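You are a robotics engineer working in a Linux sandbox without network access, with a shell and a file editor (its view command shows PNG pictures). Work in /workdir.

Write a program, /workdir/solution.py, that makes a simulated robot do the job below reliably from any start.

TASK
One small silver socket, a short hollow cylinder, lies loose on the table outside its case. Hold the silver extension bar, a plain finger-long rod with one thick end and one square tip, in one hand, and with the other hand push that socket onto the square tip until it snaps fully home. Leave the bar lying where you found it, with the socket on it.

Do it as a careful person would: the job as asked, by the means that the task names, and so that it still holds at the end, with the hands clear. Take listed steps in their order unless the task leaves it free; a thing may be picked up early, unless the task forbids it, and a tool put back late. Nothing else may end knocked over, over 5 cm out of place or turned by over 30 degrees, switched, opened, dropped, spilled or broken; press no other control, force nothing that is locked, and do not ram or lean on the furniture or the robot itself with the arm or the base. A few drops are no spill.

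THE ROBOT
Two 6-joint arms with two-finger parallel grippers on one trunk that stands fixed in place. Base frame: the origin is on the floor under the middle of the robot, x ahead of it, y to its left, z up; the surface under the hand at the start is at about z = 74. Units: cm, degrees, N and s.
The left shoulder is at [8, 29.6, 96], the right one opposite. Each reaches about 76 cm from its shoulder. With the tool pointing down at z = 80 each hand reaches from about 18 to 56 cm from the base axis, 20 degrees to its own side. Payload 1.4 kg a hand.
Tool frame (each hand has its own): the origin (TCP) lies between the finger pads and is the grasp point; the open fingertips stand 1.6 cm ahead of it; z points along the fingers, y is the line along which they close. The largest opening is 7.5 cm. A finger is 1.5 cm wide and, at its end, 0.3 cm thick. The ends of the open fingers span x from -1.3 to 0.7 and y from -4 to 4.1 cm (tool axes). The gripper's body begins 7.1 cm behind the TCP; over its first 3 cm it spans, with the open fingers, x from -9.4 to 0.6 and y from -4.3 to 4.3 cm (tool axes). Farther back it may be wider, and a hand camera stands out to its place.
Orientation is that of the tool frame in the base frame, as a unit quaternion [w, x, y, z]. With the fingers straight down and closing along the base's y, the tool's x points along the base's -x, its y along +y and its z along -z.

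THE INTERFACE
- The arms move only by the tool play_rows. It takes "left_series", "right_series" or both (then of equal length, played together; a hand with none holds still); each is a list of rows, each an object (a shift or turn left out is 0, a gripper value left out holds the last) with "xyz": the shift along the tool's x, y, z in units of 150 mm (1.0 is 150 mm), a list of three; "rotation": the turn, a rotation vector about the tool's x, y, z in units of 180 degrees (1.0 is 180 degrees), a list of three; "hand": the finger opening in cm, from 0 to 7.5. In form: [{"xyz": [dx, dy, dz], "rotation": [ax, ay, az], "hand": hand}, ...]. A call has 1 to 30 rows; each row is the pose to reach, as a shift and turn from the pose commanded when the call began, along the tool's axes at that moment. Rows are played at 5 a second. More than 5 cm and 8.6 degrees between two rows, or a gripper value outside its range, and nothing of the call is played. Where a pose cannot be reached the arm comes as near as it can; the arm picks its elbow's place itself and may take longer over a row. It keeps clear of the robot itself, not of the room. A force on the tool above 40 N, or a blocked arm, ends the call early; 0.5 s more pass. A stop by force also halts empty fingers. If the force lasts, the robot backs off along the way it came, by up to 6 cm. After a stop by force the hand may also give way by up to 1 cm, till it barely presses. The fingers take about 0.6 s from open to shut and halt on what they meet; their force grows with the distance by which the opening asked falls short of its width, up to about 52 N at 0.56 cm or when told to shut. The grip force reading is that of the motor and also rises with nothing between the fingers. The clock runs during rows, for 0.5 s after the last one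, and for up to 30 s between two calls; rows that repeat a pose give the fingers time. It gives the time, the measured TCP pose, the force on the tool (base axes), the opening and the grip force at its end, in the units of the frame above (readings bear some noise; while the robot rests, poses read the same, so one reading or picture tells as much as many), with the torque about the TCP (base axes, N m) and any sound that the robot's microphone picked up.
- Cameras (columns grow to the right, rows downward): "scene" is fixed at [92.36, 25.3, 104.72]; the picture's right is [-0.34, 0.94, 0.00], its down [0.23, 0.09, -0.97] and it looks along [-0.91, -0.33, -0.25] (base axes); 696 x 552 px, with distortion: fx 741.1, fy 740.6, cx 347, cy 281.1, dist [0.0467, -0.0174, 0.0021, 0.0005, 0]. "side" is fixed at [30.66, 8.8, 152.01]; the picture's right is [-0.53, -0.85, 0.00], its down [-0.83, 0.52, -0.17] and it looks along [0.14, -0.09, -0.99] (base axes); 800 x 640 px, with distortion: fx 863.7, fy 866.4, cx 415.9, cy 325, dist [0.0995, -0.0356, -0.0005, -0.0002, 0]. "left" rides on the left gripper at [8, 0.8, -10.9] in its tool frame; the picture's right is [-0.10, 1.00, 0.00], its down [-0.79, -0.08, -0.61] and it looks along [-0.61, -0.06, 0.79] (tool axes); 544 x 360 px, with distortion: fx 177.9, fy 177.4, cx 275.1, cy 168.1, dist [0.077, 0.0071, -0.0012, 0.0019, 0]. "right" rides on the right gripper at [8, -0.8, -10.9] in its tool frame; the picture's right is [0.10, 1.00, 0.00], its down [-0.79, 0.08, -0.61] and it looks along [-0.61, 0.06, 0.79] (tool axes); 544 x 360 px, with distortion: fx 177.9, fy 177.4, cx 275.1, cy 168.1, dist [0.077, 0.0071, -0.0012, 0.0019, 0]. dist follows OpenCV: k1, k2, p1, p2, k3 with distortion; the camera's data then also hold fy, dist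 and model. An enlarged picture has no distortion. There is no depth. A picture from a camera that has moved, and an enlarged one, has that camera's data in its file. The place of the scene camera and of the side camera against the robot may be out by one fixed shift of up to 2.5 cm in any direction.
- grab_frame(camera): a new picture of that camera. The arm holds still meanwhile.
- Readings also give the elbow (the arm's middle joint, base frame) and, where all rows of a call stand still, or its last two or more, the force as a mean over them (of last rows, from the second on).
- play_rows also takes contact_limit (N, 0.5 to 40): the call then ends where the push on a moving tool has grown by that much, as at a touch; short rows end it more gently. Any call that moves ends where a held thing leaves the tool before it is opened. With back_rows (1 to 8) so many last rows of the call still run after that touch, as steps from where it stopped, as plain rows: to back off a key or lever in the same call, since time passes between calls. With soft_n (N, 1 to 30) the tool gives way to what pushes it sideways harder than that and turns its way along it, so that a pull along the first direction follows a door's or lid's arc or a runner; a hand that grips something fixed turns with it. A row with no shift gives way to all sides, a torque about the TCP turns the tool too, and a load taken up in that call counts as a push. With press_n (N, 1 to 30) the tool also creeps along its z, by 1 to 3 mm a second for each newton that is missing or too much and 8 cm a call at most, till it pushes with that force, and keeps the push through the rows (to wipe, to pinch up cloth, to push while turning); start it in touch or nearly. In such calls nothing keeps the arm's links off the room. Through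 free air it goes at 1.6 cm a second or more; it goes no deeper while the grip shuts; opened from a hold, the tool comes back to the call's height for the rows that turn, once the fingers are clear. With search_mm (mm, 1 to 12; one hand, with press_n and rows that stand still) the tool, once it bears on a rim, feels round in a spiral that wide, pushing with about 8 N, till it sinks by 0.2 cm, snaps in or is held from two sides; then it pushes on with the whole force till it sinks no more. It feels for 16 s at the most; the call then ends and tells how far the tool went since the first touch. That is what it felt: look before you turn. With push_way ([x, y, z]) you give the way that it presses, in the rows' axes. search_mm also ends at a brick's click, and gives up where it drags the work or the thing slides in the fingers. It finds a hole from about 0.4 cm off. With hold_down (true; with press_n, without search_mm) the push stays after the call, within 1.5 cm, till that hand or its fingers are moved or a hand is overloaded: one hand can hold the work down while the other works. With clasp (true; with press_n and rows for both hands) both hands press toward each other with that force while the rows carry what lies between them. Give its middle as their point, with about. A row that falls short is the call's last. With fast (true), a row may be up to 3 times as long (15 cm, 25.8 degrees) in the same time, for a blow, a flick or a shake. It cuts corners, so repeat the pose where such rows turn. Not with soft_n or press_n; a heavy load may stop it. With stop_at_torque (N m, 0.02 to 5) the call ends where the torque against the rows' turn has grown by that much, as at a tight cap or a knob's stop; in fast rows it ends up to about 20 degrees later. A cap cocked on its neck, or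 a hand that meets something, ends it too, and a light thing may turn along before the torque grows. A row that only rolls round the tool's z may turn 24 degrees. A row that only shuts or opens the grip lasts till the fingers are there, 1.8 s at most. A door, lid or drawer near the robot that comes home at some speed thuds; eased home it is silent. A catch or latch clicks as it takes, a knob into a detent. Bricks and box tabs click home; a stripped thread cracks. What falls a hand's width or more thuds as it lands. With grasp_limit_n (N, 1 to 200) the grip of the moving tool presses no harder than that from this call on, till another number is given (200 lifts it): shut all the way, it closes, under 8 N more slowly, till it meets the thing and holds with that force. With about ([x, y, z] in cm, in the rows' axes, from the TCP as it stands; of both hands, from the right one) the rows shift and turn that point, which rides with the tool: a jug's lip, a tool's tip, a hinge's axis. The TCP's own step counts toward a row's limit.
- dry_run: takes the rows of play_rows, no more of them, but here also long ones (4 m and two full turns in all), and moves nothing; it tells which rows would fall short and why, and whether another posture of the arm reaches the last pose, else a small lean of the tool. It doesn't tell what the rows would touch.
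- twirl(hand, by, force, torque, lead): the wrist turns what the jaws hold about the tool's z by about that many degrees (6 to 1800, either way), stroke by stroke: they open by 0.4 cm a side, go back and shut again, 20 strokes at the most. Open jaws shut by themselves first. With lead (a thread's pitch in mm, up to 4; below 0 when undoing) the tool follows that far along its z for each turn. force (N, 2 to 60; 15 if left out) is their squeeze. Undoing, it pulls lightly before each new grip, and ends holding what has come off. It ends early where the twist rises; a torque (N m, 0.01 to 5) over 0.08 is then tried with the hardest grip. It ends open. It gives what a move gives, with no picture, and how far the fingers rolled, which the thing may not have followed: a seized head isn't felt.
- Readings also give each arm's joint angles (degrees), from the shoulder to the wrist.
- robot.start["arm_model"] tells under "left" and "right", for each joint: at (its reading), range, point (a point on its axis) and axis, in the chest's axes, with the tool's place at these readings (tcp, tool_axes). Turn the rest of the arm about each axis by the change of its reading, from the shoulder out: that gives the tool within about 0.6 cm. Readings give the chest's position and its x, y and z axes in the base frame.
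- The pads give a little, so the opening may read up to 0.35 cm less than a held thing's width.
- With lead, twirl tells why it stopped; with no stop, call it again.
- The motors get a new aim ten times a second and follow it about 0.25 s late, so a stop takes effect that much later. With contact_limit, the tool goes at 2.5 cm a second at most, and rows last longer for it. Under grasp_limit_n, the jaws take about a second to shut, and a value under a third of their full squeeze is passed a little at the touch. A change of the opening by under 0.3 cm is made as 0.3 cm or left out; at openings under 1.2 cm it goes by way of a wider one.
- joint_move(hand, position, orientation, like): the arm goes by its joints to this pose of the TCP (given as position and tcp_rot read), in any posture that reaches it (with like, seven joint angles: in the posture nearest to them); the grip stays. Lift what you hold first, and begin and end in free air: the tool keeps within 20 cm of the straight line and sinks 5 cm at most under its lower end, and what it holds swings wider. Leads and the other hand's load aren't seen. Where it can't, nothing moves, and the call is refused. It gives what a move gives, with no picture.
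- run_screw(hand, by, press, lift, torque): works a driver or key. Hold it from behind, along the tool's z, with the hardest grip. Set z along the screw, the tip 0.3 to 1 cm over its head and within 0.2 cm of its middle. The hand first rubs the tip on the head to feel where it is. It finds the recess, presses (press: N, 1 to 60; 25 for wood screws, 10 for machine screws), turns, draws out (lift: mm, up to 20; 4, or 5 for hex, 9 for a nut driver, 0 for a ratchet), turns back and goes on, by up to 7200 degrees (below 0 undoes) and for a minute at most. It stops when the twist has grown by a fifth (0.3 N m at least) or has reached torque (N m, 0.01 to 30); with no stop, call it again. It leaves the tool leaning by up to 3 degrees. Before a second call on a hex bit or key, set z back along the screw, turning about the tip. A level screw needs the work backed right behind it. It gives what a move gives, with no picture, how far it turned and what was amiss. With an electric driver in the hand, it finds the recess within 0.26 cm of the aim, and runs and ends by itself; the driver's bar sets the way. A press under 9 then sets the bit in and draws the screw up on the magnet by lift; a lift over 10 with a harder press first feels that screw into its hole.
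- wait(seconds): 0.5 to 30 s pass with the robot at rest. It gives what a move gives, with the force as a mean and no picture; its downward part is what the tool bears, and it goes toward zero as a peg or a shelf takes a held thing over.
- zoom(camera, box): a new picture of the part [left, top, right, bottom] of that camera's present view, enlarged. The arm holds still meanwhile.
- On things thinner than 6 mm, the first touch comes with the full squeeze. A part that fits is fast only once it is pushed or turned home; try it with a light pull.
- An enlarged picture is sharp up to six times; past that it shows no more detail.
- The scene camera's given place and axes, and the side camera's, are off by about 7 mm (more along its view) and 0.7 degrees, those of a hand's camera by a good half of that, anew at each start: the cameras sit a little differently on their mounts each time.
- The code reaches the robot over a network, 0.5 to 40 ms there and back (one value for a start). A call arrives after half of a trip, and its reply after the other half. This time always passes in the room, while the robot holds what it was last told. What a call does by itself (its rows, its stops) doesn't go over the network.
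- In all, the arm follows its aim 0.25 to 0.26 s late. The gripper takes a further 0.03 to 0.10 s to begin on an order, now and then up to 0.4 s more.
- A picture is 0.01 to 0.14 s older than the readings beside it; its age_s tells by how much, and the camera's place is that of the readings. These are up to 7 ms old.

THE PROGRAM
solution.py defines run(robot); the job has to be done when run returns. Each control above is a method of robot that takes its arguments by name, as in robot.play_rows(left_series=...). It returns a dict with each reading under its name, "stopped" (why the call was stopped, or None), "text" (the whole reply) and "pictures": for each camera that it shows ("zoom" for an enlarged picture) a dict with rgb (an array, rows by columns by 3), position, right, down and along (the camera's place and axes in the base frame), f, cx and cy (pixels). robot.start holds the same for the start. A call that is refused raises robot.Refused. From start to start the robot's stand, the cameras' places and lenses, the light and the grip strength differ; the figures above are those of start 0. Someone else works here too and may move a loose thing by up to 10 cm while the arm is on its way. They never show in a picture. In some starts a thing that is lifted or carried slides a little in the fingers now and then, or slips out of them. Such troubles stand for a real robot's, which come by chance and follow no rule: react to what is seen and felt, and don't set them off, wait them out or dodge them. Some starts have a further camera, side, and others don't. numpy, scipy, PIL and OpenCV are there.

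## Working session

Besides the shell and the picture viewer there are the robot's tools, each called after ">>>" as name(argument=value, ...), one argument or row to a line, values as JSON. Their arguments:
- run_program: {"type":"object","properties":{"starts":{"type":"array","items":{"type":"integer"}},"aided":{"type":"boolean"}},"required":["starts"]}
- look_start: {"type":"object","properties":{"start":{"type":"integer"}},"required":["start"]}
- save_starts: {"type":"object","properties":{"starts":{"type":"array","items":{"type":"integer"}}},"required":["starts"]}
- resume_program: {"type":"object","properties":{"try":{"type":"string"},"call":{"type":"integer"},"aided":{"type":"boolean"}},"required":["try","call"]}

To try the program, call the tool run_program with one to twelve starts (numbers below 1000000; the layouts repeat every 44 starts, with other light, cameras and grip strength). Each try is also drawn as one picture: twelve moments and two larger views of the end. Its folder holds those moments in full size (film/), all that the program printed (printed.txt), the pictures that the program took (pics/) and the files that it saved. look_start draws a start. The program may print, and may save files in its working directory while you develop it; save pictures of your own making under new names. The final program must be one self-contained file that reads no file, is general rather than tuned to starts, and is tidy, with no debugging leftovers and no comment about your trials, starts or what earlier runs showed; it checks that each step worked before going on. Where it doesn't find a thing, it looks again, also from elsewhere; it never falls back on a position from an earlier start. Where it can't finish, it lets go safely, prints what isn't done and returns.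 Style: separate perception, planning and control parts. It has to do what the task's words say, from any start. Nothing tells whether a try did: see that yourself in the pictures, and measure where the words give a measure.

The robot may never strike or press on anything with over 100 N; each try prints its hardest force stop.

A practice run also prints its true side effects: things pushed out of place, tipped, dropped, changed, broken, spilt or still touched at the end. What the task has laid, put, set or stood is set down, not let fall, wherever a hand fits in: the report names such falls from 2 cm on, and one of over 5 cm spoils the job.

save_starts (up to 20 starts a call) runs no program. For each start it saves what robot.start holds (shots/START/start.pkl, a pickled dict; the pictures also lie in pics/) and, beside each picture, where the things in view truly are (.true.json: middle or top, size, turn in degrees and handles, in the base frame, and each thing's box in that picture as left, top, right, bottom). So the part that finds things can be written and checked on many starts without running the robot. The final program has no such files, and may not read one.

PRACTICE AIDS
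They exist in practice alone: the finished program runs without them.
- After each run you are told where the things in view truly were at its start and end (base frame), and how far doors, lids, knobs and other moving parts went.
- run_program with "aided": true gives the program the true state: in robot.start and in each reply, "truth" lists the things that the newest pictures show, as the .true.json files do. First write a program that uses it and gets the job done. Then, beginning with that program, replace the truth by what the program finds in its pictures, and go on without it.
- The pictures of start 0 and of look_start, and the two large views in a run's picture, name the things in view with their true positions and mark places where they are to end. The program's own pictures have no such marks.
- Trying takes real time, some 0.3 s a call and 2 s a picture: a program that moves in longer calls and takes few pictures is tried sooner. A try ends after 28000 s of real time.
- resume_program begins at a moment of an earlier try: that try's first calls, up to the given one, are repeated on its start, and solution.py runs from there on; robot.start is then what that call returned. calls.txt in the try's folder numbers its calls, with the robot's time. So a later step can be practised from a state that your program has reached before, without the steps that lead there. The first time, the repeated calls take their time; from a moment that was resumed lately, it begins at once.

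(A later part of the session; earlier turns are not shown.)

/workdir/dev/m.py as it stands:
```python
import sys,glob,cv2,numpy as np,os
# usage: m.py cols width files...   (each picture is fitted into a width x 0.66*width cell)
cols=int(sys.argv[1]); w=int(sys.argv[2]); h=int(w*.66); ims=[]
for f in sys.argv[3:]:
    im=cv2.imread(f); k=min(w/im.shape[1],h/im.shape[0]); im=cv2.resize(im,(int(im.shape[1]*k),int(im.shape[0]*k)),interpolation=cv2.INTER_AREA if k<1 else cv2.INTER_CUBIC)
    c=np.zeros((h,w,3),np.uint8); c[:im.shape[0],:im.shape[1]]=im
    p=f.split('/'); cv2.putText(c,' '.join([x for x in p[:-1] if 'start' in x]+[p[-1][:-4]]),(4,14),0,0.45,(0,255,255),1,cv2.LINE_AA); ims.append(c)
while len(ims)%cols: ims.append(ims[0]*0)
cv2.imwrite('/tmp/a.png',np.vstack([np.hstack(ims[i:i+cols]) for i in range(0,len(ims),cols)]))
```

View /workdir/runs/032_start36/film.png

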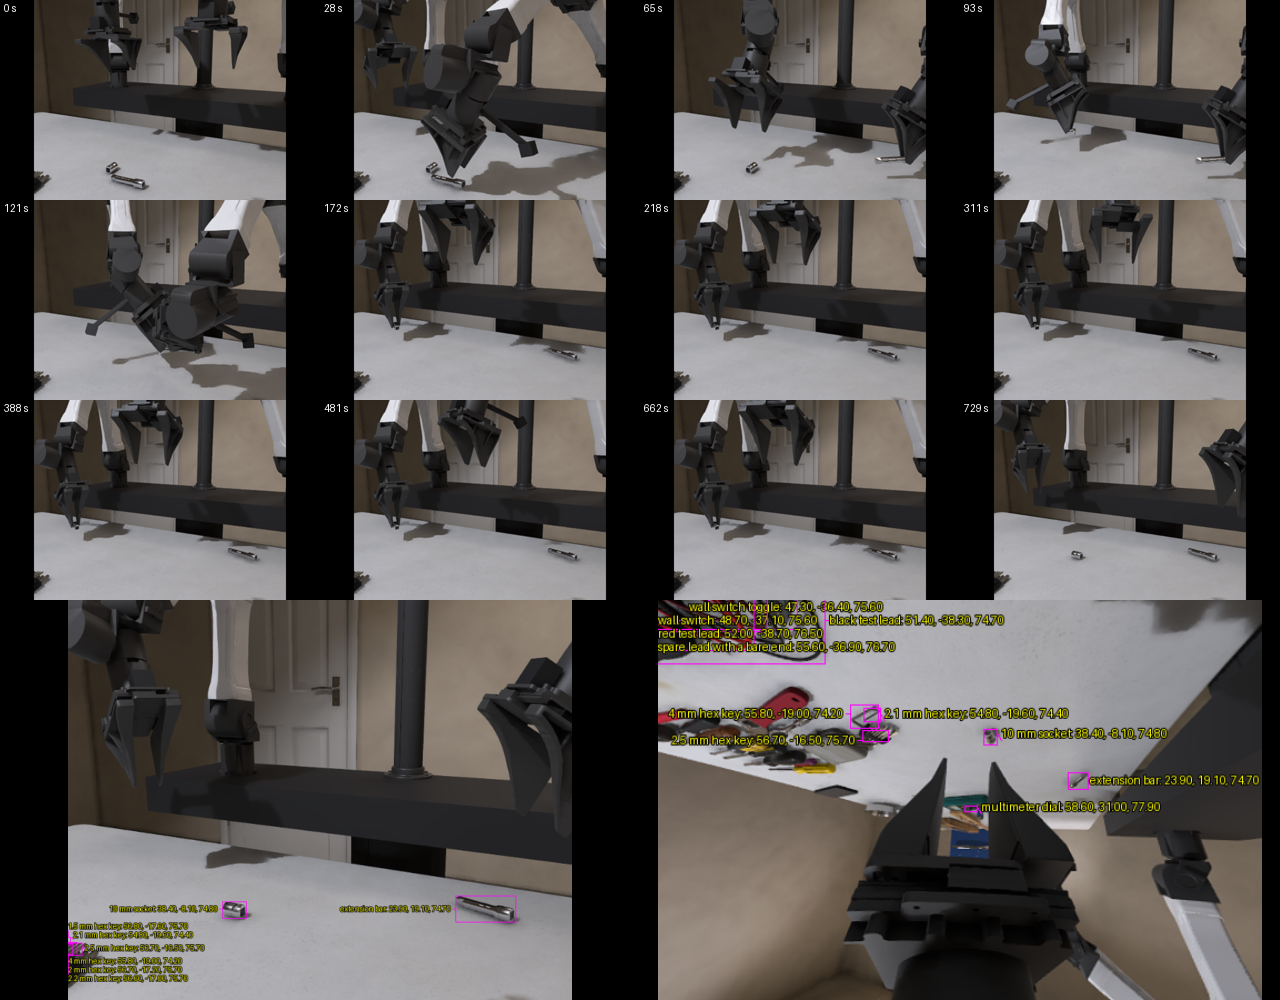

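```bash
cd /workdir; grep -n "PRINT\|FAULT" runs/032_start41/log.txt | head -8; awk '/FAULT displaced/{f=1} f{print}' runs/032_start41/log.txt | cut -c1-170 | grep -v "^  truth" | sed -n 1,120p
```

```text
44:FAULT displace (52, 0) 180 2
90:FAULT displaced
299:PRINT #246 Setback: the socket was not found within reach
493:PRINT #362 Setback: the socket was not found within reach
682:PRINT #479 Setback: the socket was not found within reach
872:PRINT #590 Setback: the socket was not found within reach
1062:PRINT #706 Setback: the socket was not found within reach
1256:PRINT #831 Setback: the socket was not found within reach
FAULT displaced
take_stock #98 t=116.3 
take #98 t=116.3 left
  fit #100 fingers 0.66 roll 0 d [-0.28  0.27 -0.68] [0.  0.  0.1]
  spots #101 bar [[52.75, 1.0], [59.0, -16.75], [62.5, 24.75]]
  fit #102 bar 0.39 roll 150 d [ 0.05 -0.24  0.93] [-28.7   1.5   0.7]
  fit #102 bar 0.41 roll 0 d [ 0.02 -0.13  0.85] [ 3.5 -1.6  0.4]
  fit #102 bar 0.37 roll 90 d [ 0.06 -0.42  0.75] [ 9.5 -7.9  9.8]
  fit #102 bar 0.25 roll 30 d [-0.24  0.03 -1.61] [ 6.8 12.  -7.1]
  fit #103 bar 0.34 roll 30 d [-0.54  0.56  0.84] [-3.6 -8.6 -5.2]
  fit #103 bar 0.19 roll 150 d [ 0.56  0.17 -1.25] [-1.4 -5.2 -6.5]
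  fit #103 bar 0.13 roll 30 d [-0.07  0.14  0.01] [-5.5 -1.7  9.9]
  fit #103 bar 0.19 roll 120 d [-0.07  0.02  0.55] [-12.2  -4.1  -2.4]
  fit #104 bar 0.17 roll 120 d [-0.1  -0.38  0.69] [ -0.1  -6.7 -10.7]
  fit #104 bar 0.16 roll 120 d [-0.19  0.13 -0.41] [-4.1  8.1  2.7]
  fit #104 bar 0.15 roll 60 d [ 0.5  -0.24  1.31] [-9.5 11.3 -0.6]
  fit #104 bar 0.16 roll 150 d [ 0.08 -0.03  0.57] [ -0.1 -12.9 -14.1]
  fit #105 bar 0.40 roll 150 d [ 0.04 -0.23 -0.06] [-0.6  0.6  0.6]
  fit #105 bar 0.40 roll 0 d [ 0.02  0.1  -0.1 ] [ 2.4 -0.6 -0.2]
  fit #108 fingers 0.63 roll 0 d [-0.29  0.26 -0.66] [0.  0.  0.1]
  fit #109 bar 0.33 roll 15 d [ 0.32 -0.44  1.99] [2.4 2.9 4.8]
  fit #109 bar 0.37 roll 90 d [ 0.34 -0.81  2.67] [-4.9  1.9 -2.8]
  fit #111 fingers 0.66 roll 0 d [-0.28  0.24 -0.67] [0. 0. 0.]
  fit #112 bar 0.56 roll 0 d [ 0.26  1.87 -2.73] [ 6.2 -1.3  1.5]
  fit #112 bar 0.33 roll 75 d [ 0.34  0.64 -0.16] [-1.6 -4.6 -9. ]
  fit #114 fingers 0.63 roll 0 d [-0.28  0.24 -0.68] [0.  0.  0.1]
  fit #115 bar 0.63 roll 0 d [ 0.11 -0.05 -0.06] [-0.1  0.4  0.7]
  fit #115 bar 0.39 roll 0 d [ 0.08 -0.03 -0.36] [ 3.4 -1.  -0.9]
  fit #118 bar 0.64 roll 0 d [-0.07 -0.06 -0.1 ] [ 0.5 -0.4 -0.9]
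  fit #118 bar 0.44 roll 90 d [-0.11 -0.15 -0.24] [ 3.4 -1.7 -2.5]
  fit #124 bar 0.63 roll 0 d [ 0.03  0.03 -0.05] [0.  0.3 0.2]
  fit #133 bar 0.64 roll 0 d [-0.05  0.05  0.03] [-0.1  0.   0.7]
  fit #138 bar 0.63 roll 0 d [-0.02  0.04  0.05] [ 0.1 -0.   0.1]
  fit #141 bar 0.64 roll 0 d [-0.04  0.03  0.07] [0.  0.  0.4]
check_hold #143 t=170.3 left
  fit #144 bar 0.68 roll -15 d [0.07 0.03 0.4 ] [0.9 4.2 7.5]
  held left [-0.28 -0.05  0.29] [ 0.   0.  -1.6] roll 85 0
take #145 t=174.5 right
  fit #147 fingers 0.68 roll 0 d [ 0.22 -0.21  0.23] [ 0. -0. -0.]
  spots #148 socket [[58.75, 28.25], [64.75, -24.5], [52.5, 0.75]]
  fit #149 socket 0.06 roll 0 d [0.93 0.43 0.88] [ 4.3 -2.1 -1. ]
  fit #149 socket 0.11 roll 30 d [-0.14 -0.05 -0.1 ] [-1.4 -0.1  1.3]
  fit #149 socket 0.09 roll 0 d [ 0.31 -0.17  0.42] [-0.7  0.1 -1.1]
  fit #149 socket 0.04 roll 0 d [-0.06 -0.27 -0.39] [-0.2  0.2 -1.5]
  fit #150 socket 0.18 roll 0 d [ 0.29  0.06 -0.64] [4.8 6.3 3.3]
  fit #150 socket 0.14 roll 0 d [ 0.2  -0.03 -0.29] [-0.4  4.7 -2.8]
  fit #150 socket 0.23 roll 0 d [-0.11 -0.1   0.1 ] [-3.4  5.   9. ]
  fit #150 socket 0.14 roll 60 d [-0.34  0.18  0.63] [-2.4  7.1 -2.1]
  fit #151 socket 0.28 roll 0 d [-0.07  0.86 -2.56] [-3.8  6.9  2.2]
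  fit #151 socket 0.30 roll 0 d [-0.08  0.45 -1.21] [-1.  -1.1 -0.4]
  fit #151 socket 0.22 roll 60 d [ 0.11 -0.41  0.51] [0.6 0.3 1.7]
  fit #151 socket 0.17 roll 0 d [ 0.07  0.46 -1.56] [ 0.3 -3.1  6.5]
  fit #152 socket 0.38 roll 0 d [-0.19  1.71  0.56] [1.4 1.3 1.5]
  fit #152 socket 0.29 roll 75 d [-0.06  0.05 -0.02] [ 0.1  4.3 -1.5]
  fit #154 fingers 0.80 roll 0 d [ 0.22 -0.21  0.22] [ 0. -0. -0.]
  fit #155 socket 0.38 roll 0 d [-0.2  -0.22  0.31] [4.1 2.8 1. ]
  fit #155 socket 0.29 roll 60 d [-0.27  0.14 -0.38] [ 5.2 -1.7 -3. ]
  fit #157 socket 0.43 roll 0 d [ 0.   -0.61  1.09] [-2.5  3.7  2. ]
  fit #157 socket 0.35 roll 30 d [-0.01 -0.38  0.36] [-1.2  3.2 -1.3]
  fit #166 socket 0.34 roll 0 d [0.18 0.18 0.33] [-17.5   4.    0.2]
  fit #169 socket 0.15 roll 0 d [ 0.26 -0.59 -0.42] [-0.4  0.9 -0.7]
  fit #173 fingers 0.87 roll 0 d [ 0.22 -0.22  0.22] [ 0. -0. -0.]
  spots #174 socket [[48.25, -10.25]]
  fit #175 socket 0.28 roll 30 d [0.03 0.05 0.03] [-1.2  1.2  2.2]
  fit #175 socket 0.22 roll 0 d [-0.07 -0.05  0.35] [-0.7  0.1  2.2]
  fit #175 socket 0.20 roll 0 d [0.08 0.11 0.21] [ 0.7 -7.8 -7.1]
  fit #175 socket 0.09 roll 30 d [-0.24 -0.14  0.79] [ 1.3 -2.6 11.6]
  fit #176 socket 0.28 roll 75 d [ 0.15 -0.39  0.04] [-1.   1.2  1.6]
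  fit #176 socket 0.28 roll 45 d [-0.34  0.83 -0.14] [-2.3  0.8  5.7]
  fit #178 fingers 0.83 roll 0 d [ 0.22 -0.22  0.22] [ 0. -0. -0.]
  fit #179 socket 0.11 roll 0 d [ 3.01  1.   -0.71] [-0.4 -0.1 -1.4]
  fit #179 socket 0.09 roll 75 d [ 3.42  0.82 -0.11] [ 1.9  0.5 -0.2]
  fit #181 fingers 0.86 roll 0 d [ 0.22 -0.22  0.21] [ 0. -0. -0.]
  spots #182 socket [[39.0, 26.75], [60.75, 6.75], [53.5, 1.0]]
  fit #183 socket 0.27 roll 0 d [ 0.61 -0.42  1.9 ] [-4.9  1.8  0.1]
  fit #183 socket 0.16 roll 0 d [ 0.72 -0.33  1.79] [-14.5  -3.4  -4.8]
  fit #183 socket 0.20 roll 0 d [ 0.03 -0.03  0.06] [-0.2  3.3  6.6]
  fit #183 socket 0.16 roll 60 d [ 0.51 -0.14  1.3 ] [1.4 7.  5.7]
  fit #184 socket 0.17 roll 0 d [-0.1  -0.2   1.42] [-0.4 -3.8 -3. ]
  fit #184 socket 0.22 roll 60 d [-0.08 -0.01  0.52] [ 1.  -6.5 -5.1]
  fit #184 socket 0.17 roll 0 d [-0.18 -0.15  0.42] [-3.9  8.2  1.9]
  fit #184 socket 0.13 roll 30 d [-0.75 -0.62  2.51] [-8.1  7.2 12.8]
  fit #185 socket 0.41 roll 30 d [ 0.48  0.4  -1.48] [ 7.9 -1.7 -8.5]
  fit #185 socket 0.30 roll 0 d [ 0.52  0.55 -2.31] [ 7.3 -7.2 -0.8]
  fit #185 socket 0.32 roll 30 d [ 0.16  0.22 -1.13] [  5.1 -10.2   0.4]
  fit #185 socket 0.32 roll 60 d [ 0.71  0.56 -1.85] [ 6.9  3.1 -3.7]
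  fit #186 socket 0.45 roll 75 d [ 0.05  0.04 -0.22] [3.2 1.  2.1]
  fit #186 socket 0.32 roll 60 d [ 0.14  0.11 -0.47] [ 5.   0.5 -0.9]
  fit #188 fingers 0.84 roll 0 d [ 0.22 -0.22  0.21] [ 0. -0. -0.]
  fit #189 socket 0.46 roll 75 d [-0.24  0.2  -0.78] [9.3 3.8 1.8]
  fit #189 socket 0.31 roll 60 d [-0.21  0.6  -1.37] [ 6.7  3.4 -2.4]
  fit #191 socket 0.46 roll 0 d [ 0.08 -0.26  0.1 ] [1.2 3.7 1. ]
  fit #191 socket 0.34 roll 30 d [ 0.05  0.04 -0.73] [ 1.3 -0.1 -5.6]
  fit #195 socket 0.41 roll 0 d [0.28 0.17 0.06] [-8.2  3.5 -0.6]
  fit #199 socket 0.21 roll 0 d [0.21 0.11 0.7 ] [-9.3  1.1  1.4]
  fit #203 fingers 0.68 roll 0 d [ 0.22 -0.22  0.23] [ 0. -0. -0.]
  spots #204 socket [[51.25, 0.75], [54.0, 0.0], [48.25, -23.75]]
  fit #205 socket 0.24 roll 0 d [ 0.4  -0.45  1.3 ] [-2.7 -0.8 -4.5]
  fit #205 socket 0.28 roll 30 d [-0.39  0.49 -1.89] [-0.1  1.7  1.8]
  fit #205 socket 0.24 roll 60 d [-0.47  0.45 -2.06] [-0.7 -4.7  4.2]
  fit #205 socket 0.23 roll 60 d [ 0.3  -0.39  1.01] [ 4.5 -0.1 -1.5]
  fit #206 socket 0.34 roll 0 d [-0.71  0.55 -2.23] [ 0.2 -3.6 -2.7]
  fit #206 socket 0.27 roll 30 d [0.02 0.01 0.03] [1.7 5.8 3.2]
  fit #206 socket 0.26 roll 0 d [-0.51  0.37 -1.92] [ 5.2  0.2 -0.6]
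  fit #206 socket 0.23 roll 30 d [-0.31  0.22 -0.87] [-0.8  0.4  3.8]
  fit #207 socket 0.16 roll 0 d [-0.54 -0.19  1.71] [-5.2  3.8 15.9]
  fit #207 socket 0.24 roll 0 d [-0.05 -0.17  0.65] [-1.1 -0.2  3.5]
  fit #207 socket 0.24 roll 60 d [ 0.33  0.04 -0.82] [-0.6 -0.5  1. ]
  fit #207 socket 0.13 roll 0 d [-0.07 -0.11  0.48] [-5.5  1.8  6.6]
  fit #208 socket 0.38 roll 45 d [-0.27  0.18 -0.57] [ 1.5 -1.2  3.9]
  fit #208 socket 0.26 roll 30 d [-0.19  0.12 -0.58] [ 2.5 -0.1 -0.3]
  fit #210 fingers 0.75 roll 0 d [ 0.22 -0.22  0.24] [ 0. -0. -0.]
  fit #211 socket 0.40 roll 45 d [-0.27  0.03 -0.36] [8.1 2.2 4.3]
  fit #211 socket 0.27 roll 75 d [-0.15 -1.77 -0.51] [ 0.5  5.3 -3.1]
  fit #213 socket 0.44 roll 60 d [-0.06 -0.1  -0.05] [-2.4  1.4  2. ]
  fit #213 socket 0.34 roll 30 d [-0.   -0.19 -0.1 ] [ 1.7  2.5 -1. ]
  fit #219 socket 0.35 roll 0 d [0.14 0.02 0.25] [-13.2   5.1   2.5]
  fit #222 socket 0.16 roll 0 d [0.18 0.09 0.57] [-5.6 -2.4  1. ]
  fit #226 fingers 0.74 roll 0 d [ 0.22 -0.22  0.24] [ 0.  0. -0.]
  spots #227 socket [[53.5, 0.5], [57.75, -18.75], [64.5, -24.25]]
```

View /workdir/runs/032_start41/film.png

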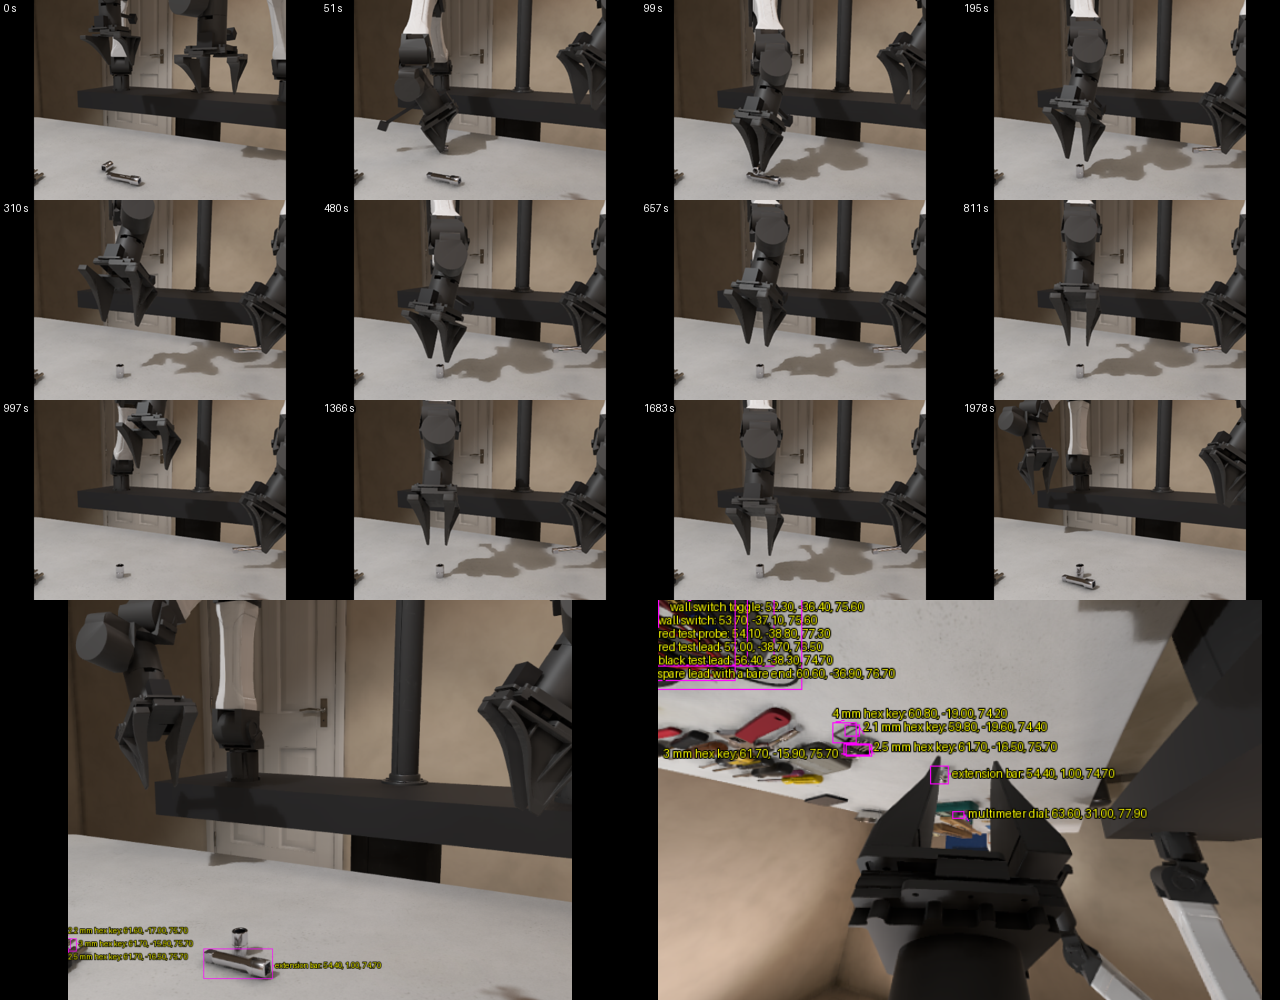

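```bash
cd /workdir; grep -n "PRINT\|FAULT\|^take \|^lay_down\|^put_back\|held left" runs/032_start44/log.txt | head -40; awk '/^put_back/{f=1} f{print}' runs/032_start44/log.txt | cut -c1-170 | sed -n 1,110p
```

```text
1:take #1 t=3.8 left
43:  held left [0.01 0.   0.2 ] [-0.   0.   0.4] roll 164 0
44:FAULT displace (44, 8) 90 2
45:lay_down #43 t=53.0 left
46:take #57 t=72.5 left
118:  held left [-1.58  0.04  1.19] [ 94.3  -1.5 151.5] roll 156 2
119:lay_down #106 t=142.3 left
120:FAULT displaced
122:take #121 t=169.6 left
164:  held left [-1.9  -0.06  1.34] [ -92.3   -1.9 -152.2] roll -158 2
165:lay_down #162 t=218.2 left
166:take #175 t=242.0 left
208:  held left [ 0.11 -0.02  0.11] [ 0.   0.1 -1.5] roll 18 0
209:take #212 t=291.2 right
305:  held left [0.13 0.   0.07] [ 0.   0.1 -0.1] roll 18 0
306:put_back #283 t=378.6 
307:lay_down #285 t=383.7 left
308:take #296 t=399.8 left
448:PRINT #350 Setback: the bar with its socket was not found within reach
450:put_back #350 t=503.7 
451:take #350 t=503.7 left
591:PRINT #403 Setback: the bar with its socket was not found within reach
593:put_back #403 t=611.3 
594:take #403 t=611.3 left
734:PRINT #456 Setback: the bar with its socket was not found within reach
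736:put_back #456 t=718.9 
737:take #456 t=718.9 left
877:PRINT #509 Setback: the bar with its socket was not found within reach
879:put_back #509 t=828.5 
880:take #509 t=828.5 left
1020:PRINT #562 Setback: the bar with its socket was not found within reach
1022:put_back #562 t=937.5 
1023:take #562 t=937.5 left
1168:PRINT #619 Setback: the bar with its socket was not found within reach
1170:put_back #619 t=1056.9 
1171:take #619 t=1056.9 left
1311:PRINT #672 Setback: the bar with its socket was not found within reach
1313:put_back #672 t=1160.0 
1314:take #672 t=1160.0 left
1454:PRINT #725 Setback: the bar with its socket was not found within reach
put_back #283 t=378.6 
lay_down #285 t=383.7 left
take #296 t=399.8 left
  truth #299 t=406.4 [('ext', [39.0, 8.9, 74.8], -29.0, 90), ('10 ', [37.1, 5.5, 74.8], -30.0, 90)]
  fit #299 fingers 0.72 roll 0 d [-0.17  0.57  0.13] [0. 0. 0.]
  truth #300 t=406.4 [('ext', [39.0, 8.9, 74.8], -29.0, 90), ('10 ', [37.1, 5.5, 74.8], -30.0, 90)]
  spots #300 bar with its socket [[37.75, 9.25], [54.75, 26.75], [63.0, 26.5]]
  truth #301 t=406.4 [('ext', [39.0, 8.9, 74.8], -29.0, 90), ('10 ', [37.1, 5.5, 74.8], -30.0, 90)]
  fit #301 bar with its socket 0.41 roll 60 d [-0.02 -0.86  1.6 ] [-20.7   0.7   1.9]
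  fit #301 bar with its socket 0.38 roll 30 d [ 0.11 -0.95  1.69] [-15.3   2.5  -0.7]
  fit #301 bar with its socket 0.41 roll 0 d [-0.19 -0.51  0.98] [  1.2  11.2 -13.7]
  fit #301 bar with its socket 0.31 roll 120 d [-0.15  0.01  0.6 ] [ -4.5 -10.4  15.4]
  truth #302 t=406.4 [('ext', [39.0, 8.9, 74.8], -29.0, 90), ('10 ', [37.1, 5.5, 74.8], -30.0, 90)]
  fit #302 bar with its socket 0.13 roll 120 d [ 0.05 -0.06  0.14] [-1.1 -1.   1.9]
  fit #302 bar with its socket 0.12 roll 150 d [ 0.95 -0.75  1.91] [-3.1 -3.8 -5.9]
  fit #302 bar with its socket 0.16 roll 120 d [ 0.02 -0.07 -0.54] [-1.  -0.6  1.4]
  fit #302 bar with its socket 0.12 roll 0 d [ 0.46 -0.19  0.76] [-4.2  2.9 -6.1]
  truth #303 t=406.4 [('ext', [39.0, 8.9, 74.8], -29.0, 90), ('10 ', [37.1, 5.5, 74.8], -30.0, 90)]
  fit #303 bar with its socket 0.13 roll 120 d [-0.08  0.01 -0.12] [ 0.6  0.  -0.5]
  fit #303 bar with its socket 0.11 roll 90 d [ 0.42 -0.08  0.38] [ 4.6 -0.   7. ]
  fit #303 bar with its socket 0.08 roll 150 d [ 0.31 -0.29  0.71] [ 0.  -1.1  1.1]
  fit #303 bar with its socket 0.07 roll 120 d [0.4  0.03 0.59] [-1.5 -2.7  0.2]
  truth #304 t=406.4 [('ext', [39.0, 8.9, 74.8], -29.0, 90), ('10 ', [37.1, 5.5, 74.8], -30.0, 90)]
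  fit #304 bar with its socket 0.50 roll 30 d [-0.04  0.93  0.28] [-6.7  0.3  0.8]
  fit #304 bar with its socket 0.41 roll 105 d [ 0.02 -0.22  0.31] [ 0.1  0.  -0.4]
  truth #306 t=421.4 [('ext', [39.0, 8.9, 74.8], -29.0, 90), ('10 ', [37.1, 5.5, 74.8], -30.0, 90)]
  fit #306 fingers 0.74 roll 0 d [-0.17  0.55  0.17] [0. 0. 0.]
  truth #307 t=421.4 [('ext', [39.0, 8.9, 74.8], -29.0, 90), ('10 ', [37.1, 5.5, 74.8], -30.0, 90)]
  fit #307 bar with its socket 0.22 roll 45 d [ 1.14 -0.5   0.07] [ 1.8 -0.  -0.2]
  fit #307 bar with its socket 0.19 roll 90 d [ 1.06  1.64 -1.25] [ 4.   1.3 -0.9]
  truth #309 t=427.3 [('ext', [39.0, 8.9, 74.8], -29.0, 90), ('10 ', [37.1, 5.5, 74.8], -30.0, 90)]
  fit #309 fingers 0.65 roll 0 d [-0.16  0.55  0.18] [0. 0. 0.]
  truth #310 t=427.3 [('ext', [39.0, 8.9, 74.8], -29.0, 90), ('10 ', [37.1, 5.5, 74.8], -30.0, 90)]
  spots #310 bar with its socket [[38.5, 9.0], [52.75, -15.75], [58.25, -24.25]]
  truth #311 t=427.3 [('ext', [39.0, 8.9, 74.8], -29.0, 90), ('10 ', [37.1, 5.5, 74.8], -30.0, 90)]
  fit #311 bar with its socket 0.38 roll 30 d [ 0.21 -0.61  0.74] [4.5 2.9 6. ]
  fit #311 bar with its socket 0.30 roll 0 d [ 0.19 -0.48  0.87] [-5.1 -0.7  2.2]
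  fit #311 bar with its socket 0.14 roll 30 d [ 0.59 -0.73  1.09] [ -0.6   7.7 -14.7]
  fit #311 bar with its socket 0.14 roll 90 d [0.03 0.08 0.31] [-0.4 -7.3  6.6]
  truth #312 t=427.3 [('ext', [39.0, 8.9, 74.8], -29.0, 90), ('10 ', [37.1, 5.5, 74.8], -30.0, 90)]
  fit #312 bar with its socket 0.21 roll 120 d [-0.32 -0.26  1.88] [-4.6  0.3 -0.3]
  fit #312 bar with its socket 0.19 roll 30 d [-0.35  0.09  0.67] [ 1.7 -1.  -1.2]
  fit #312 bar with its socket 0.12 roll 0 d [ 0.52  0.49 -0.95] [ 1.1 -7.1  3.7]
  fit #312 bar with its socket 0.11 roll 30 d [ 0.23  0.21 -1.3 ] [-1.   0.6  0.7]
  truth #313 t=427.3 [('ext', [39.0, 8.9, 74.8], -29.0, 90), ('10 ', [37.1, 5.5, 74.8], -30.0, 90)]
  fit #313 bar with its socket 0.14 roll 120 d [-0.54 -0.11  1.05] [-1.2  1.9  1. ]
  fit #313 bar with its socket 0.11 roll 90 d [ 0.15  0.15 -0.33] [-2.5 -1.2  1.5]
  fit #313 bar with its socket 0.14 roll 30 d [ 0.21 -0.04 -0.25] [ 1.   2.4 -2. ]
  fit #313 bar with its socket 0.09 roll 150 d [-0.04  0.03  0.16] [-2.9 -1.8  4.1]
  truth #314 t=427.3 [('ext', [39.0, 8.9, 74.8], -29.0, 90), ('10 ', [37.1, 5.5, 74.8], -30.0, 90)]
  fit #314 bar with its socket 0.41 roll 45 d [-0.03  0.2  -0.18] [-0.8  0.7  1.3]
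  fit #314 bar with its socket 0.35 roll 105 d [-0.05  0.24 -0.24] [-0.6  0.9  1.4]
  truth #316 t=442.5 [('ext', [39.0, 8.9, 74.8], -29.0, 90), ('10 ', [37.1, 5.5, 74.8], -30.0, 90)]
  fit #316 fingers 0.75 roll 0 d [-0.17  0.55  0.17] [0. 0. 0.]
  truth #317 t=442.5 [('ext', [39.0, 8.9, 74.8], -29.0, 90), ('10 ', [37.1, 5.5, 74.8], -30.0, 90)]
  fit #317 bar with its socket 0.22 roll 90 d [ 0.45 -0.84  0.77] [-8.1  0.9  1. ]
  fit #317 bar with its socket 0.19 roll 90 d [ 1.08  0.34 -0.62] [ 2.5  1.1 -0.6]
  truth #319 t=448.5 [('ext', [39.0, 8.9, 74.8], -29.0, 90), ('10 ', [37.1, 5.5, 74.8], -30.0, 90)]
  fit #319 fingers 0.67 roll 0 d [-0.16  0.57  0.14] [0. 0. 0.]
  truth #320 t=448.5 [('ext', [39.0, 8.9, 74.8], -29.0, 90), ('10 ', [37.1, 5.5, 74.8], -30.0, 90)]
  spots #320 bar with its socket [[38.25, 9.0]]
  truth #321 t=448.5 [('ext', [39.0, 8.9, 74.8], -29.0, 90), ('10 ', [37.1, 5.5, 74.8], -30.0, 90)]
  fit #321 bar with its socket 0.39 roll 90 d [ 0.37 -0.45  1.24] [6.7 5.2 5.7]
  fit #321 bar with its socket 0.30 roll 30 d [ 0.21 -0.28  1.21] [7.3 7.5 3. ]
  fit #321 bar with its socket 0.20 roll 30 d [ 0.79 -1.1   3.19] [ 1.5 -8.4  8.5]
  fit #321 bar with its socket 0.16 roll 90 d [-0.3   1.06 -0.88] [ 0.3 -7.5 11.3]
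  truth #322 t=448.5 [('ext', [39.0, 8.9, 74.8], -29.0, 90), ('10 ', [37.1, 5.5, 74.8], -30.0, 90)]
  fit #322 bar with its socket 0.36 roll 15 d [ 0.07 -0.04  0.26] [0.5 4.6 4.5]
  fit #322 bar with its socket 0.29 roll 15 d [0.04 0.01 0.16] [0.4 4.5 3.2]
  truth #324 t=457.6 [('ext', [39.0, 8.9, 74.8], -29.0, 90), ('10 ', [37.1, 5.5, 74.8], -30.0, 90)]
  fit #324 fingers 0.74 roll 0 d [-0.17  0.55  0.17] [0. 0. 0.]
  truth #325 t=457.6 [('ext', [39.0, 8.9, 74.8], -29.0, 90), ('10 ', [37.1, 5.5, 74.8], -30.0, 90)]
  fit #325 bar with its socket 0.21 roll 165 d [ 1.57 -0.72 -0.71] [-1.4 -0.9  0.4]
  fit #325 bar with its socket 0.18 roll 90 d [ 1.81 -0.8   2.1 ] [ 2.7  2.3 -1.2]
  truth #327 t=462.4 [('ext', [39.0, 8.9, 74.8], -29.0, 90), ('10 ', [37.1, 5.5, 74.8], -30.0, 90)]
  fit #327 fingers 0.59 roll 0 d [-0.17  0.56  0.19] [0. 0. 0.]
  truth #328 t=462.4 [('ext', [39.0, 8.9, 74.8], -29.0, 90), ('10 ', [37.1, 5.5, 74.8], -30.0, 90)]
  spots #328 bar with its socket [[38.0, 9.0], [64.75, -10.5], [44.0, 27.0]]
  truth #329 t=462.4 [('ext', [39.0, 8.9, 74.8], -29.0, 90), ('10 ', [37.1, 5.5, 74.8], -30.0, 90)]
  fit #329 bar with its socket 0.38 roll 60 d [-0.08 -0.16  0.43] [-1.  -0.7  0.6]
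  fit #329 bar with its socket 0.34 roll 30 d [-0.01 -0.28  0.7 ] [2.3 5.8 4.7]
  fit #329 bar with its socket 0.16 roll 90 d [ 0.18  0.01 -0.04] [  4.3  15.6 -10.5]
  fit #329 bar with its socket 0.16 roll 60 d [-0.42  0.64 -0.1 ] [ 2.9 -3.6 10.4]
  truth #330 t=462.4 [('ext', [39.0, 8.9, 74.8], -29.0, 90), ('10 ', [37.1, 5.5, 74.8], -30.0, 90)]
  fit #330 bar with its socket 0.16 roll 0 d [ 0.01 -0.01  0.28] [-0.3  1.7 -1.2]
  fit #330 bar with its socket 0.13 roll 30 d [-0.01  0.02  0.26] [-0.  -0.6 -0.4]
  fit #330 bar with its socket 0.17 roll 30 d [-0.89 -0.21  0.99] [-1.1  0.1  1.6]
  fit #330 bar with its socket 0.11 roll 120 d [-0.03  0.11  0.01] [-1.2  0.4  1.8]
  truth #331 t=462.4 [('ext', [39.0, 8.9, 74.8], -29.0, 90), ('10 ', [37.1, 5.5, 74.8], -30.0, 90)]
  fit #331 bar with its socket 0.08 roll 150 d [-0.04  0.02 -0.33] [-2.   2.5  0.3]
  fit #331 bar with its socket 0.10 roll 120 d [-0.39  0.05 -0.69] [ 4.2 -3.  -2.1]
  fit #331 bar with its socket 0.08 roll 150 d [ 0.63 -0.19  1.21] [ 2.3 -7.  -0.9]
  fit #331 bar with its socket 0.07 roll 0 d [-0.24  0.4  -0.85] [ 1.1  0.6 -4.1]
  truth #332 t=462.4 [('ext', [39.0, 8.9, 74.8], -29.0, 90), ('10 ', [37.1, 5.5, 74.8], -30.0, 90)]
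  fit #332 bar with its socket 0.36 roll 135 d [ 0.12 -0.16  0.46] [-1.1  0.7  0.4]
  fit #332 bar with its socket 0.32 roll 150 d [ 0.17 -0.29  0.71] [-1.1  2.6  2.4]
  truth #334 t=476.8 [('ext', [39.0, 8.9, 74.8], -29.0, 90), ('10 ', [37.1, 5.5, 74.8], -30.0, 90)]
  fit #334 fingers 0.74 roll 0 d [-0.17  0.55  0.17] [0. 0. 0.]
  truth #335 t=476.8 [('ext', [39.0, 8.9, 74.8], -29.0, 90), ('10 ', [37.1, 5.5, 74.8], -30.0, 90)]
  fit #335 bar with its socket 0.23 roll 75 d [ 0.15 -0.74  0.75] [-7.7  0.7  1.2]
  fit #335 bar with its socket 0.19 roll 15 d [ 0.24 -0.56  1.99] [-2.9  0.2  0.7]
  truth #337 t=484.3 [('ext', [39.0, 8.9, 74.8], -29.0, 90), ('10 ', [37.1, 5.5, 74.8], -30.0, 90)]
  fit #337 fingers 0.47 roll 0 d [-0.16  0.57  0.16] [0. 0. 0.]
  truth #338 t=484.3 [('ext', [39.0, 8.9, 74.8], -29.0, 90), ('10 ', [37.1, 5.5, 74.8], -30.0, 90)]
  spots #338 bar with its socket [[38.75, 8.5], [54.5, -13.25]]
  truth #339 t=484.3 [('ext', [39.0, 8.9, 74.8], -29.0, 90), ('10 ', [37.1, 5.5, 74.8], -30.0, 90)]
  fit #339 bar with its socket 0.39 roll 120 d [ 0.06 -0.24  0.47] [-2.2  3.6 -1.1]
  fit #339 bar with its socket 0.33 roll 90 d [0.07 0.01 0.31] [-4.3  0.6 -0.9]
  fit #339 bar with its socket 0.32 roll 30 d [ 0.21 -0.47  1.05] [-20.2  -8.5  18.8]
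  fit #339 bar with its socket 0.17 roll 30 d [ 0.22 -1.14  1.62] [ 5.7 -7.5 11.4]
```

View /workdir/runs/032_start44/film.png

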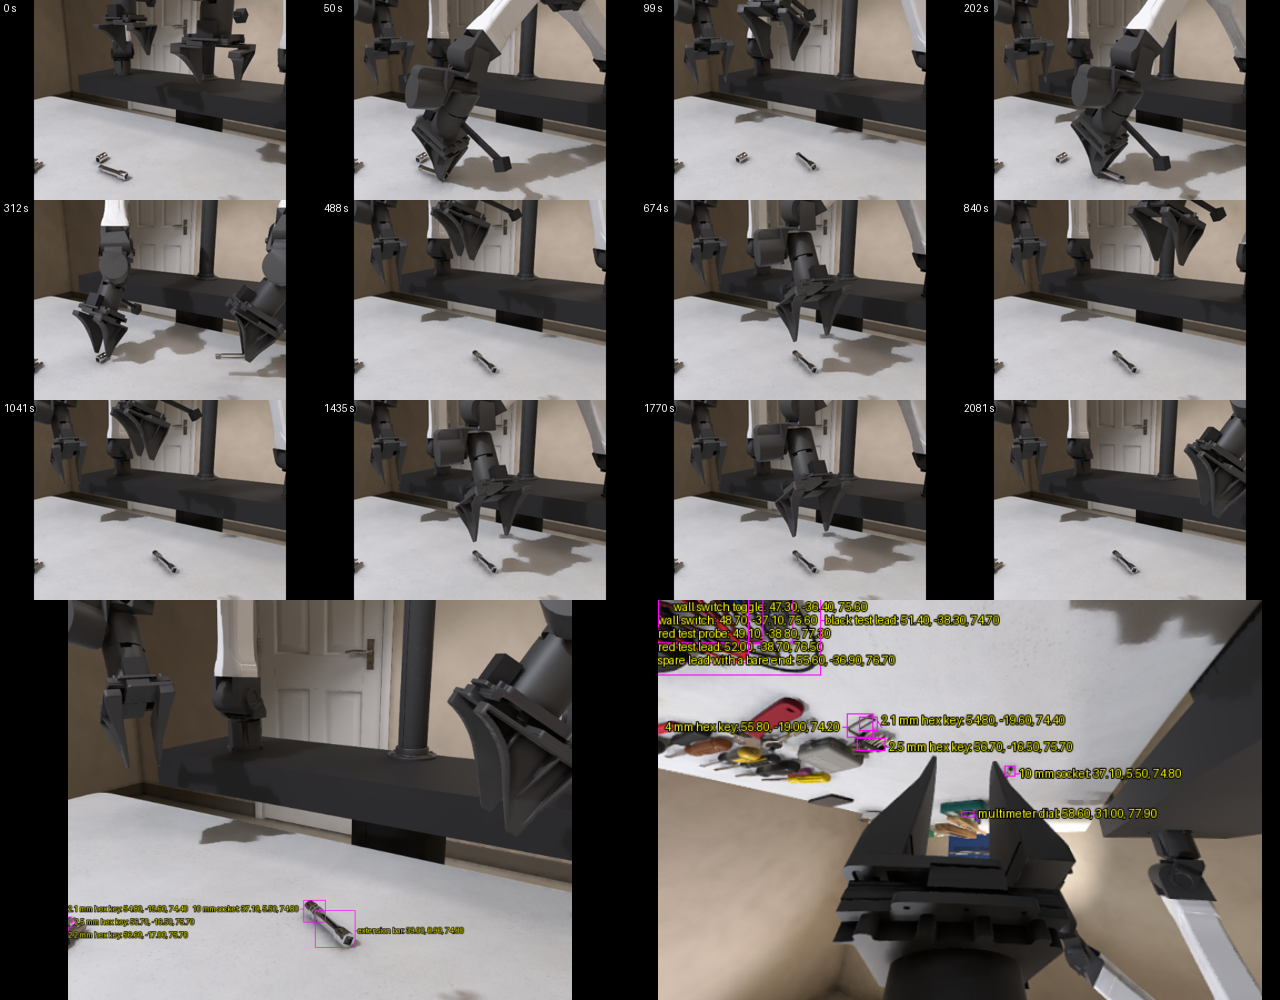

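```bash
cd /workdir/runs/032_start44; python3 ../../dev/m.py 2 1400 o304.jpg o306.jpg o307.jpg o317.jpg; ls pics | sed -n 1,5p; grep -n "^30[4-8]" calls.txt | cut -c1-300
```

```text
000_left.json
000_left.png
000_right.json
000_right.png
000_scene.json
304:304 414.8 s zoom
305:305 421.4 s play_rows
306:306 421.4 s zoom
307:307 421.5 s zoom
308:308 427.3 s play_rows
```

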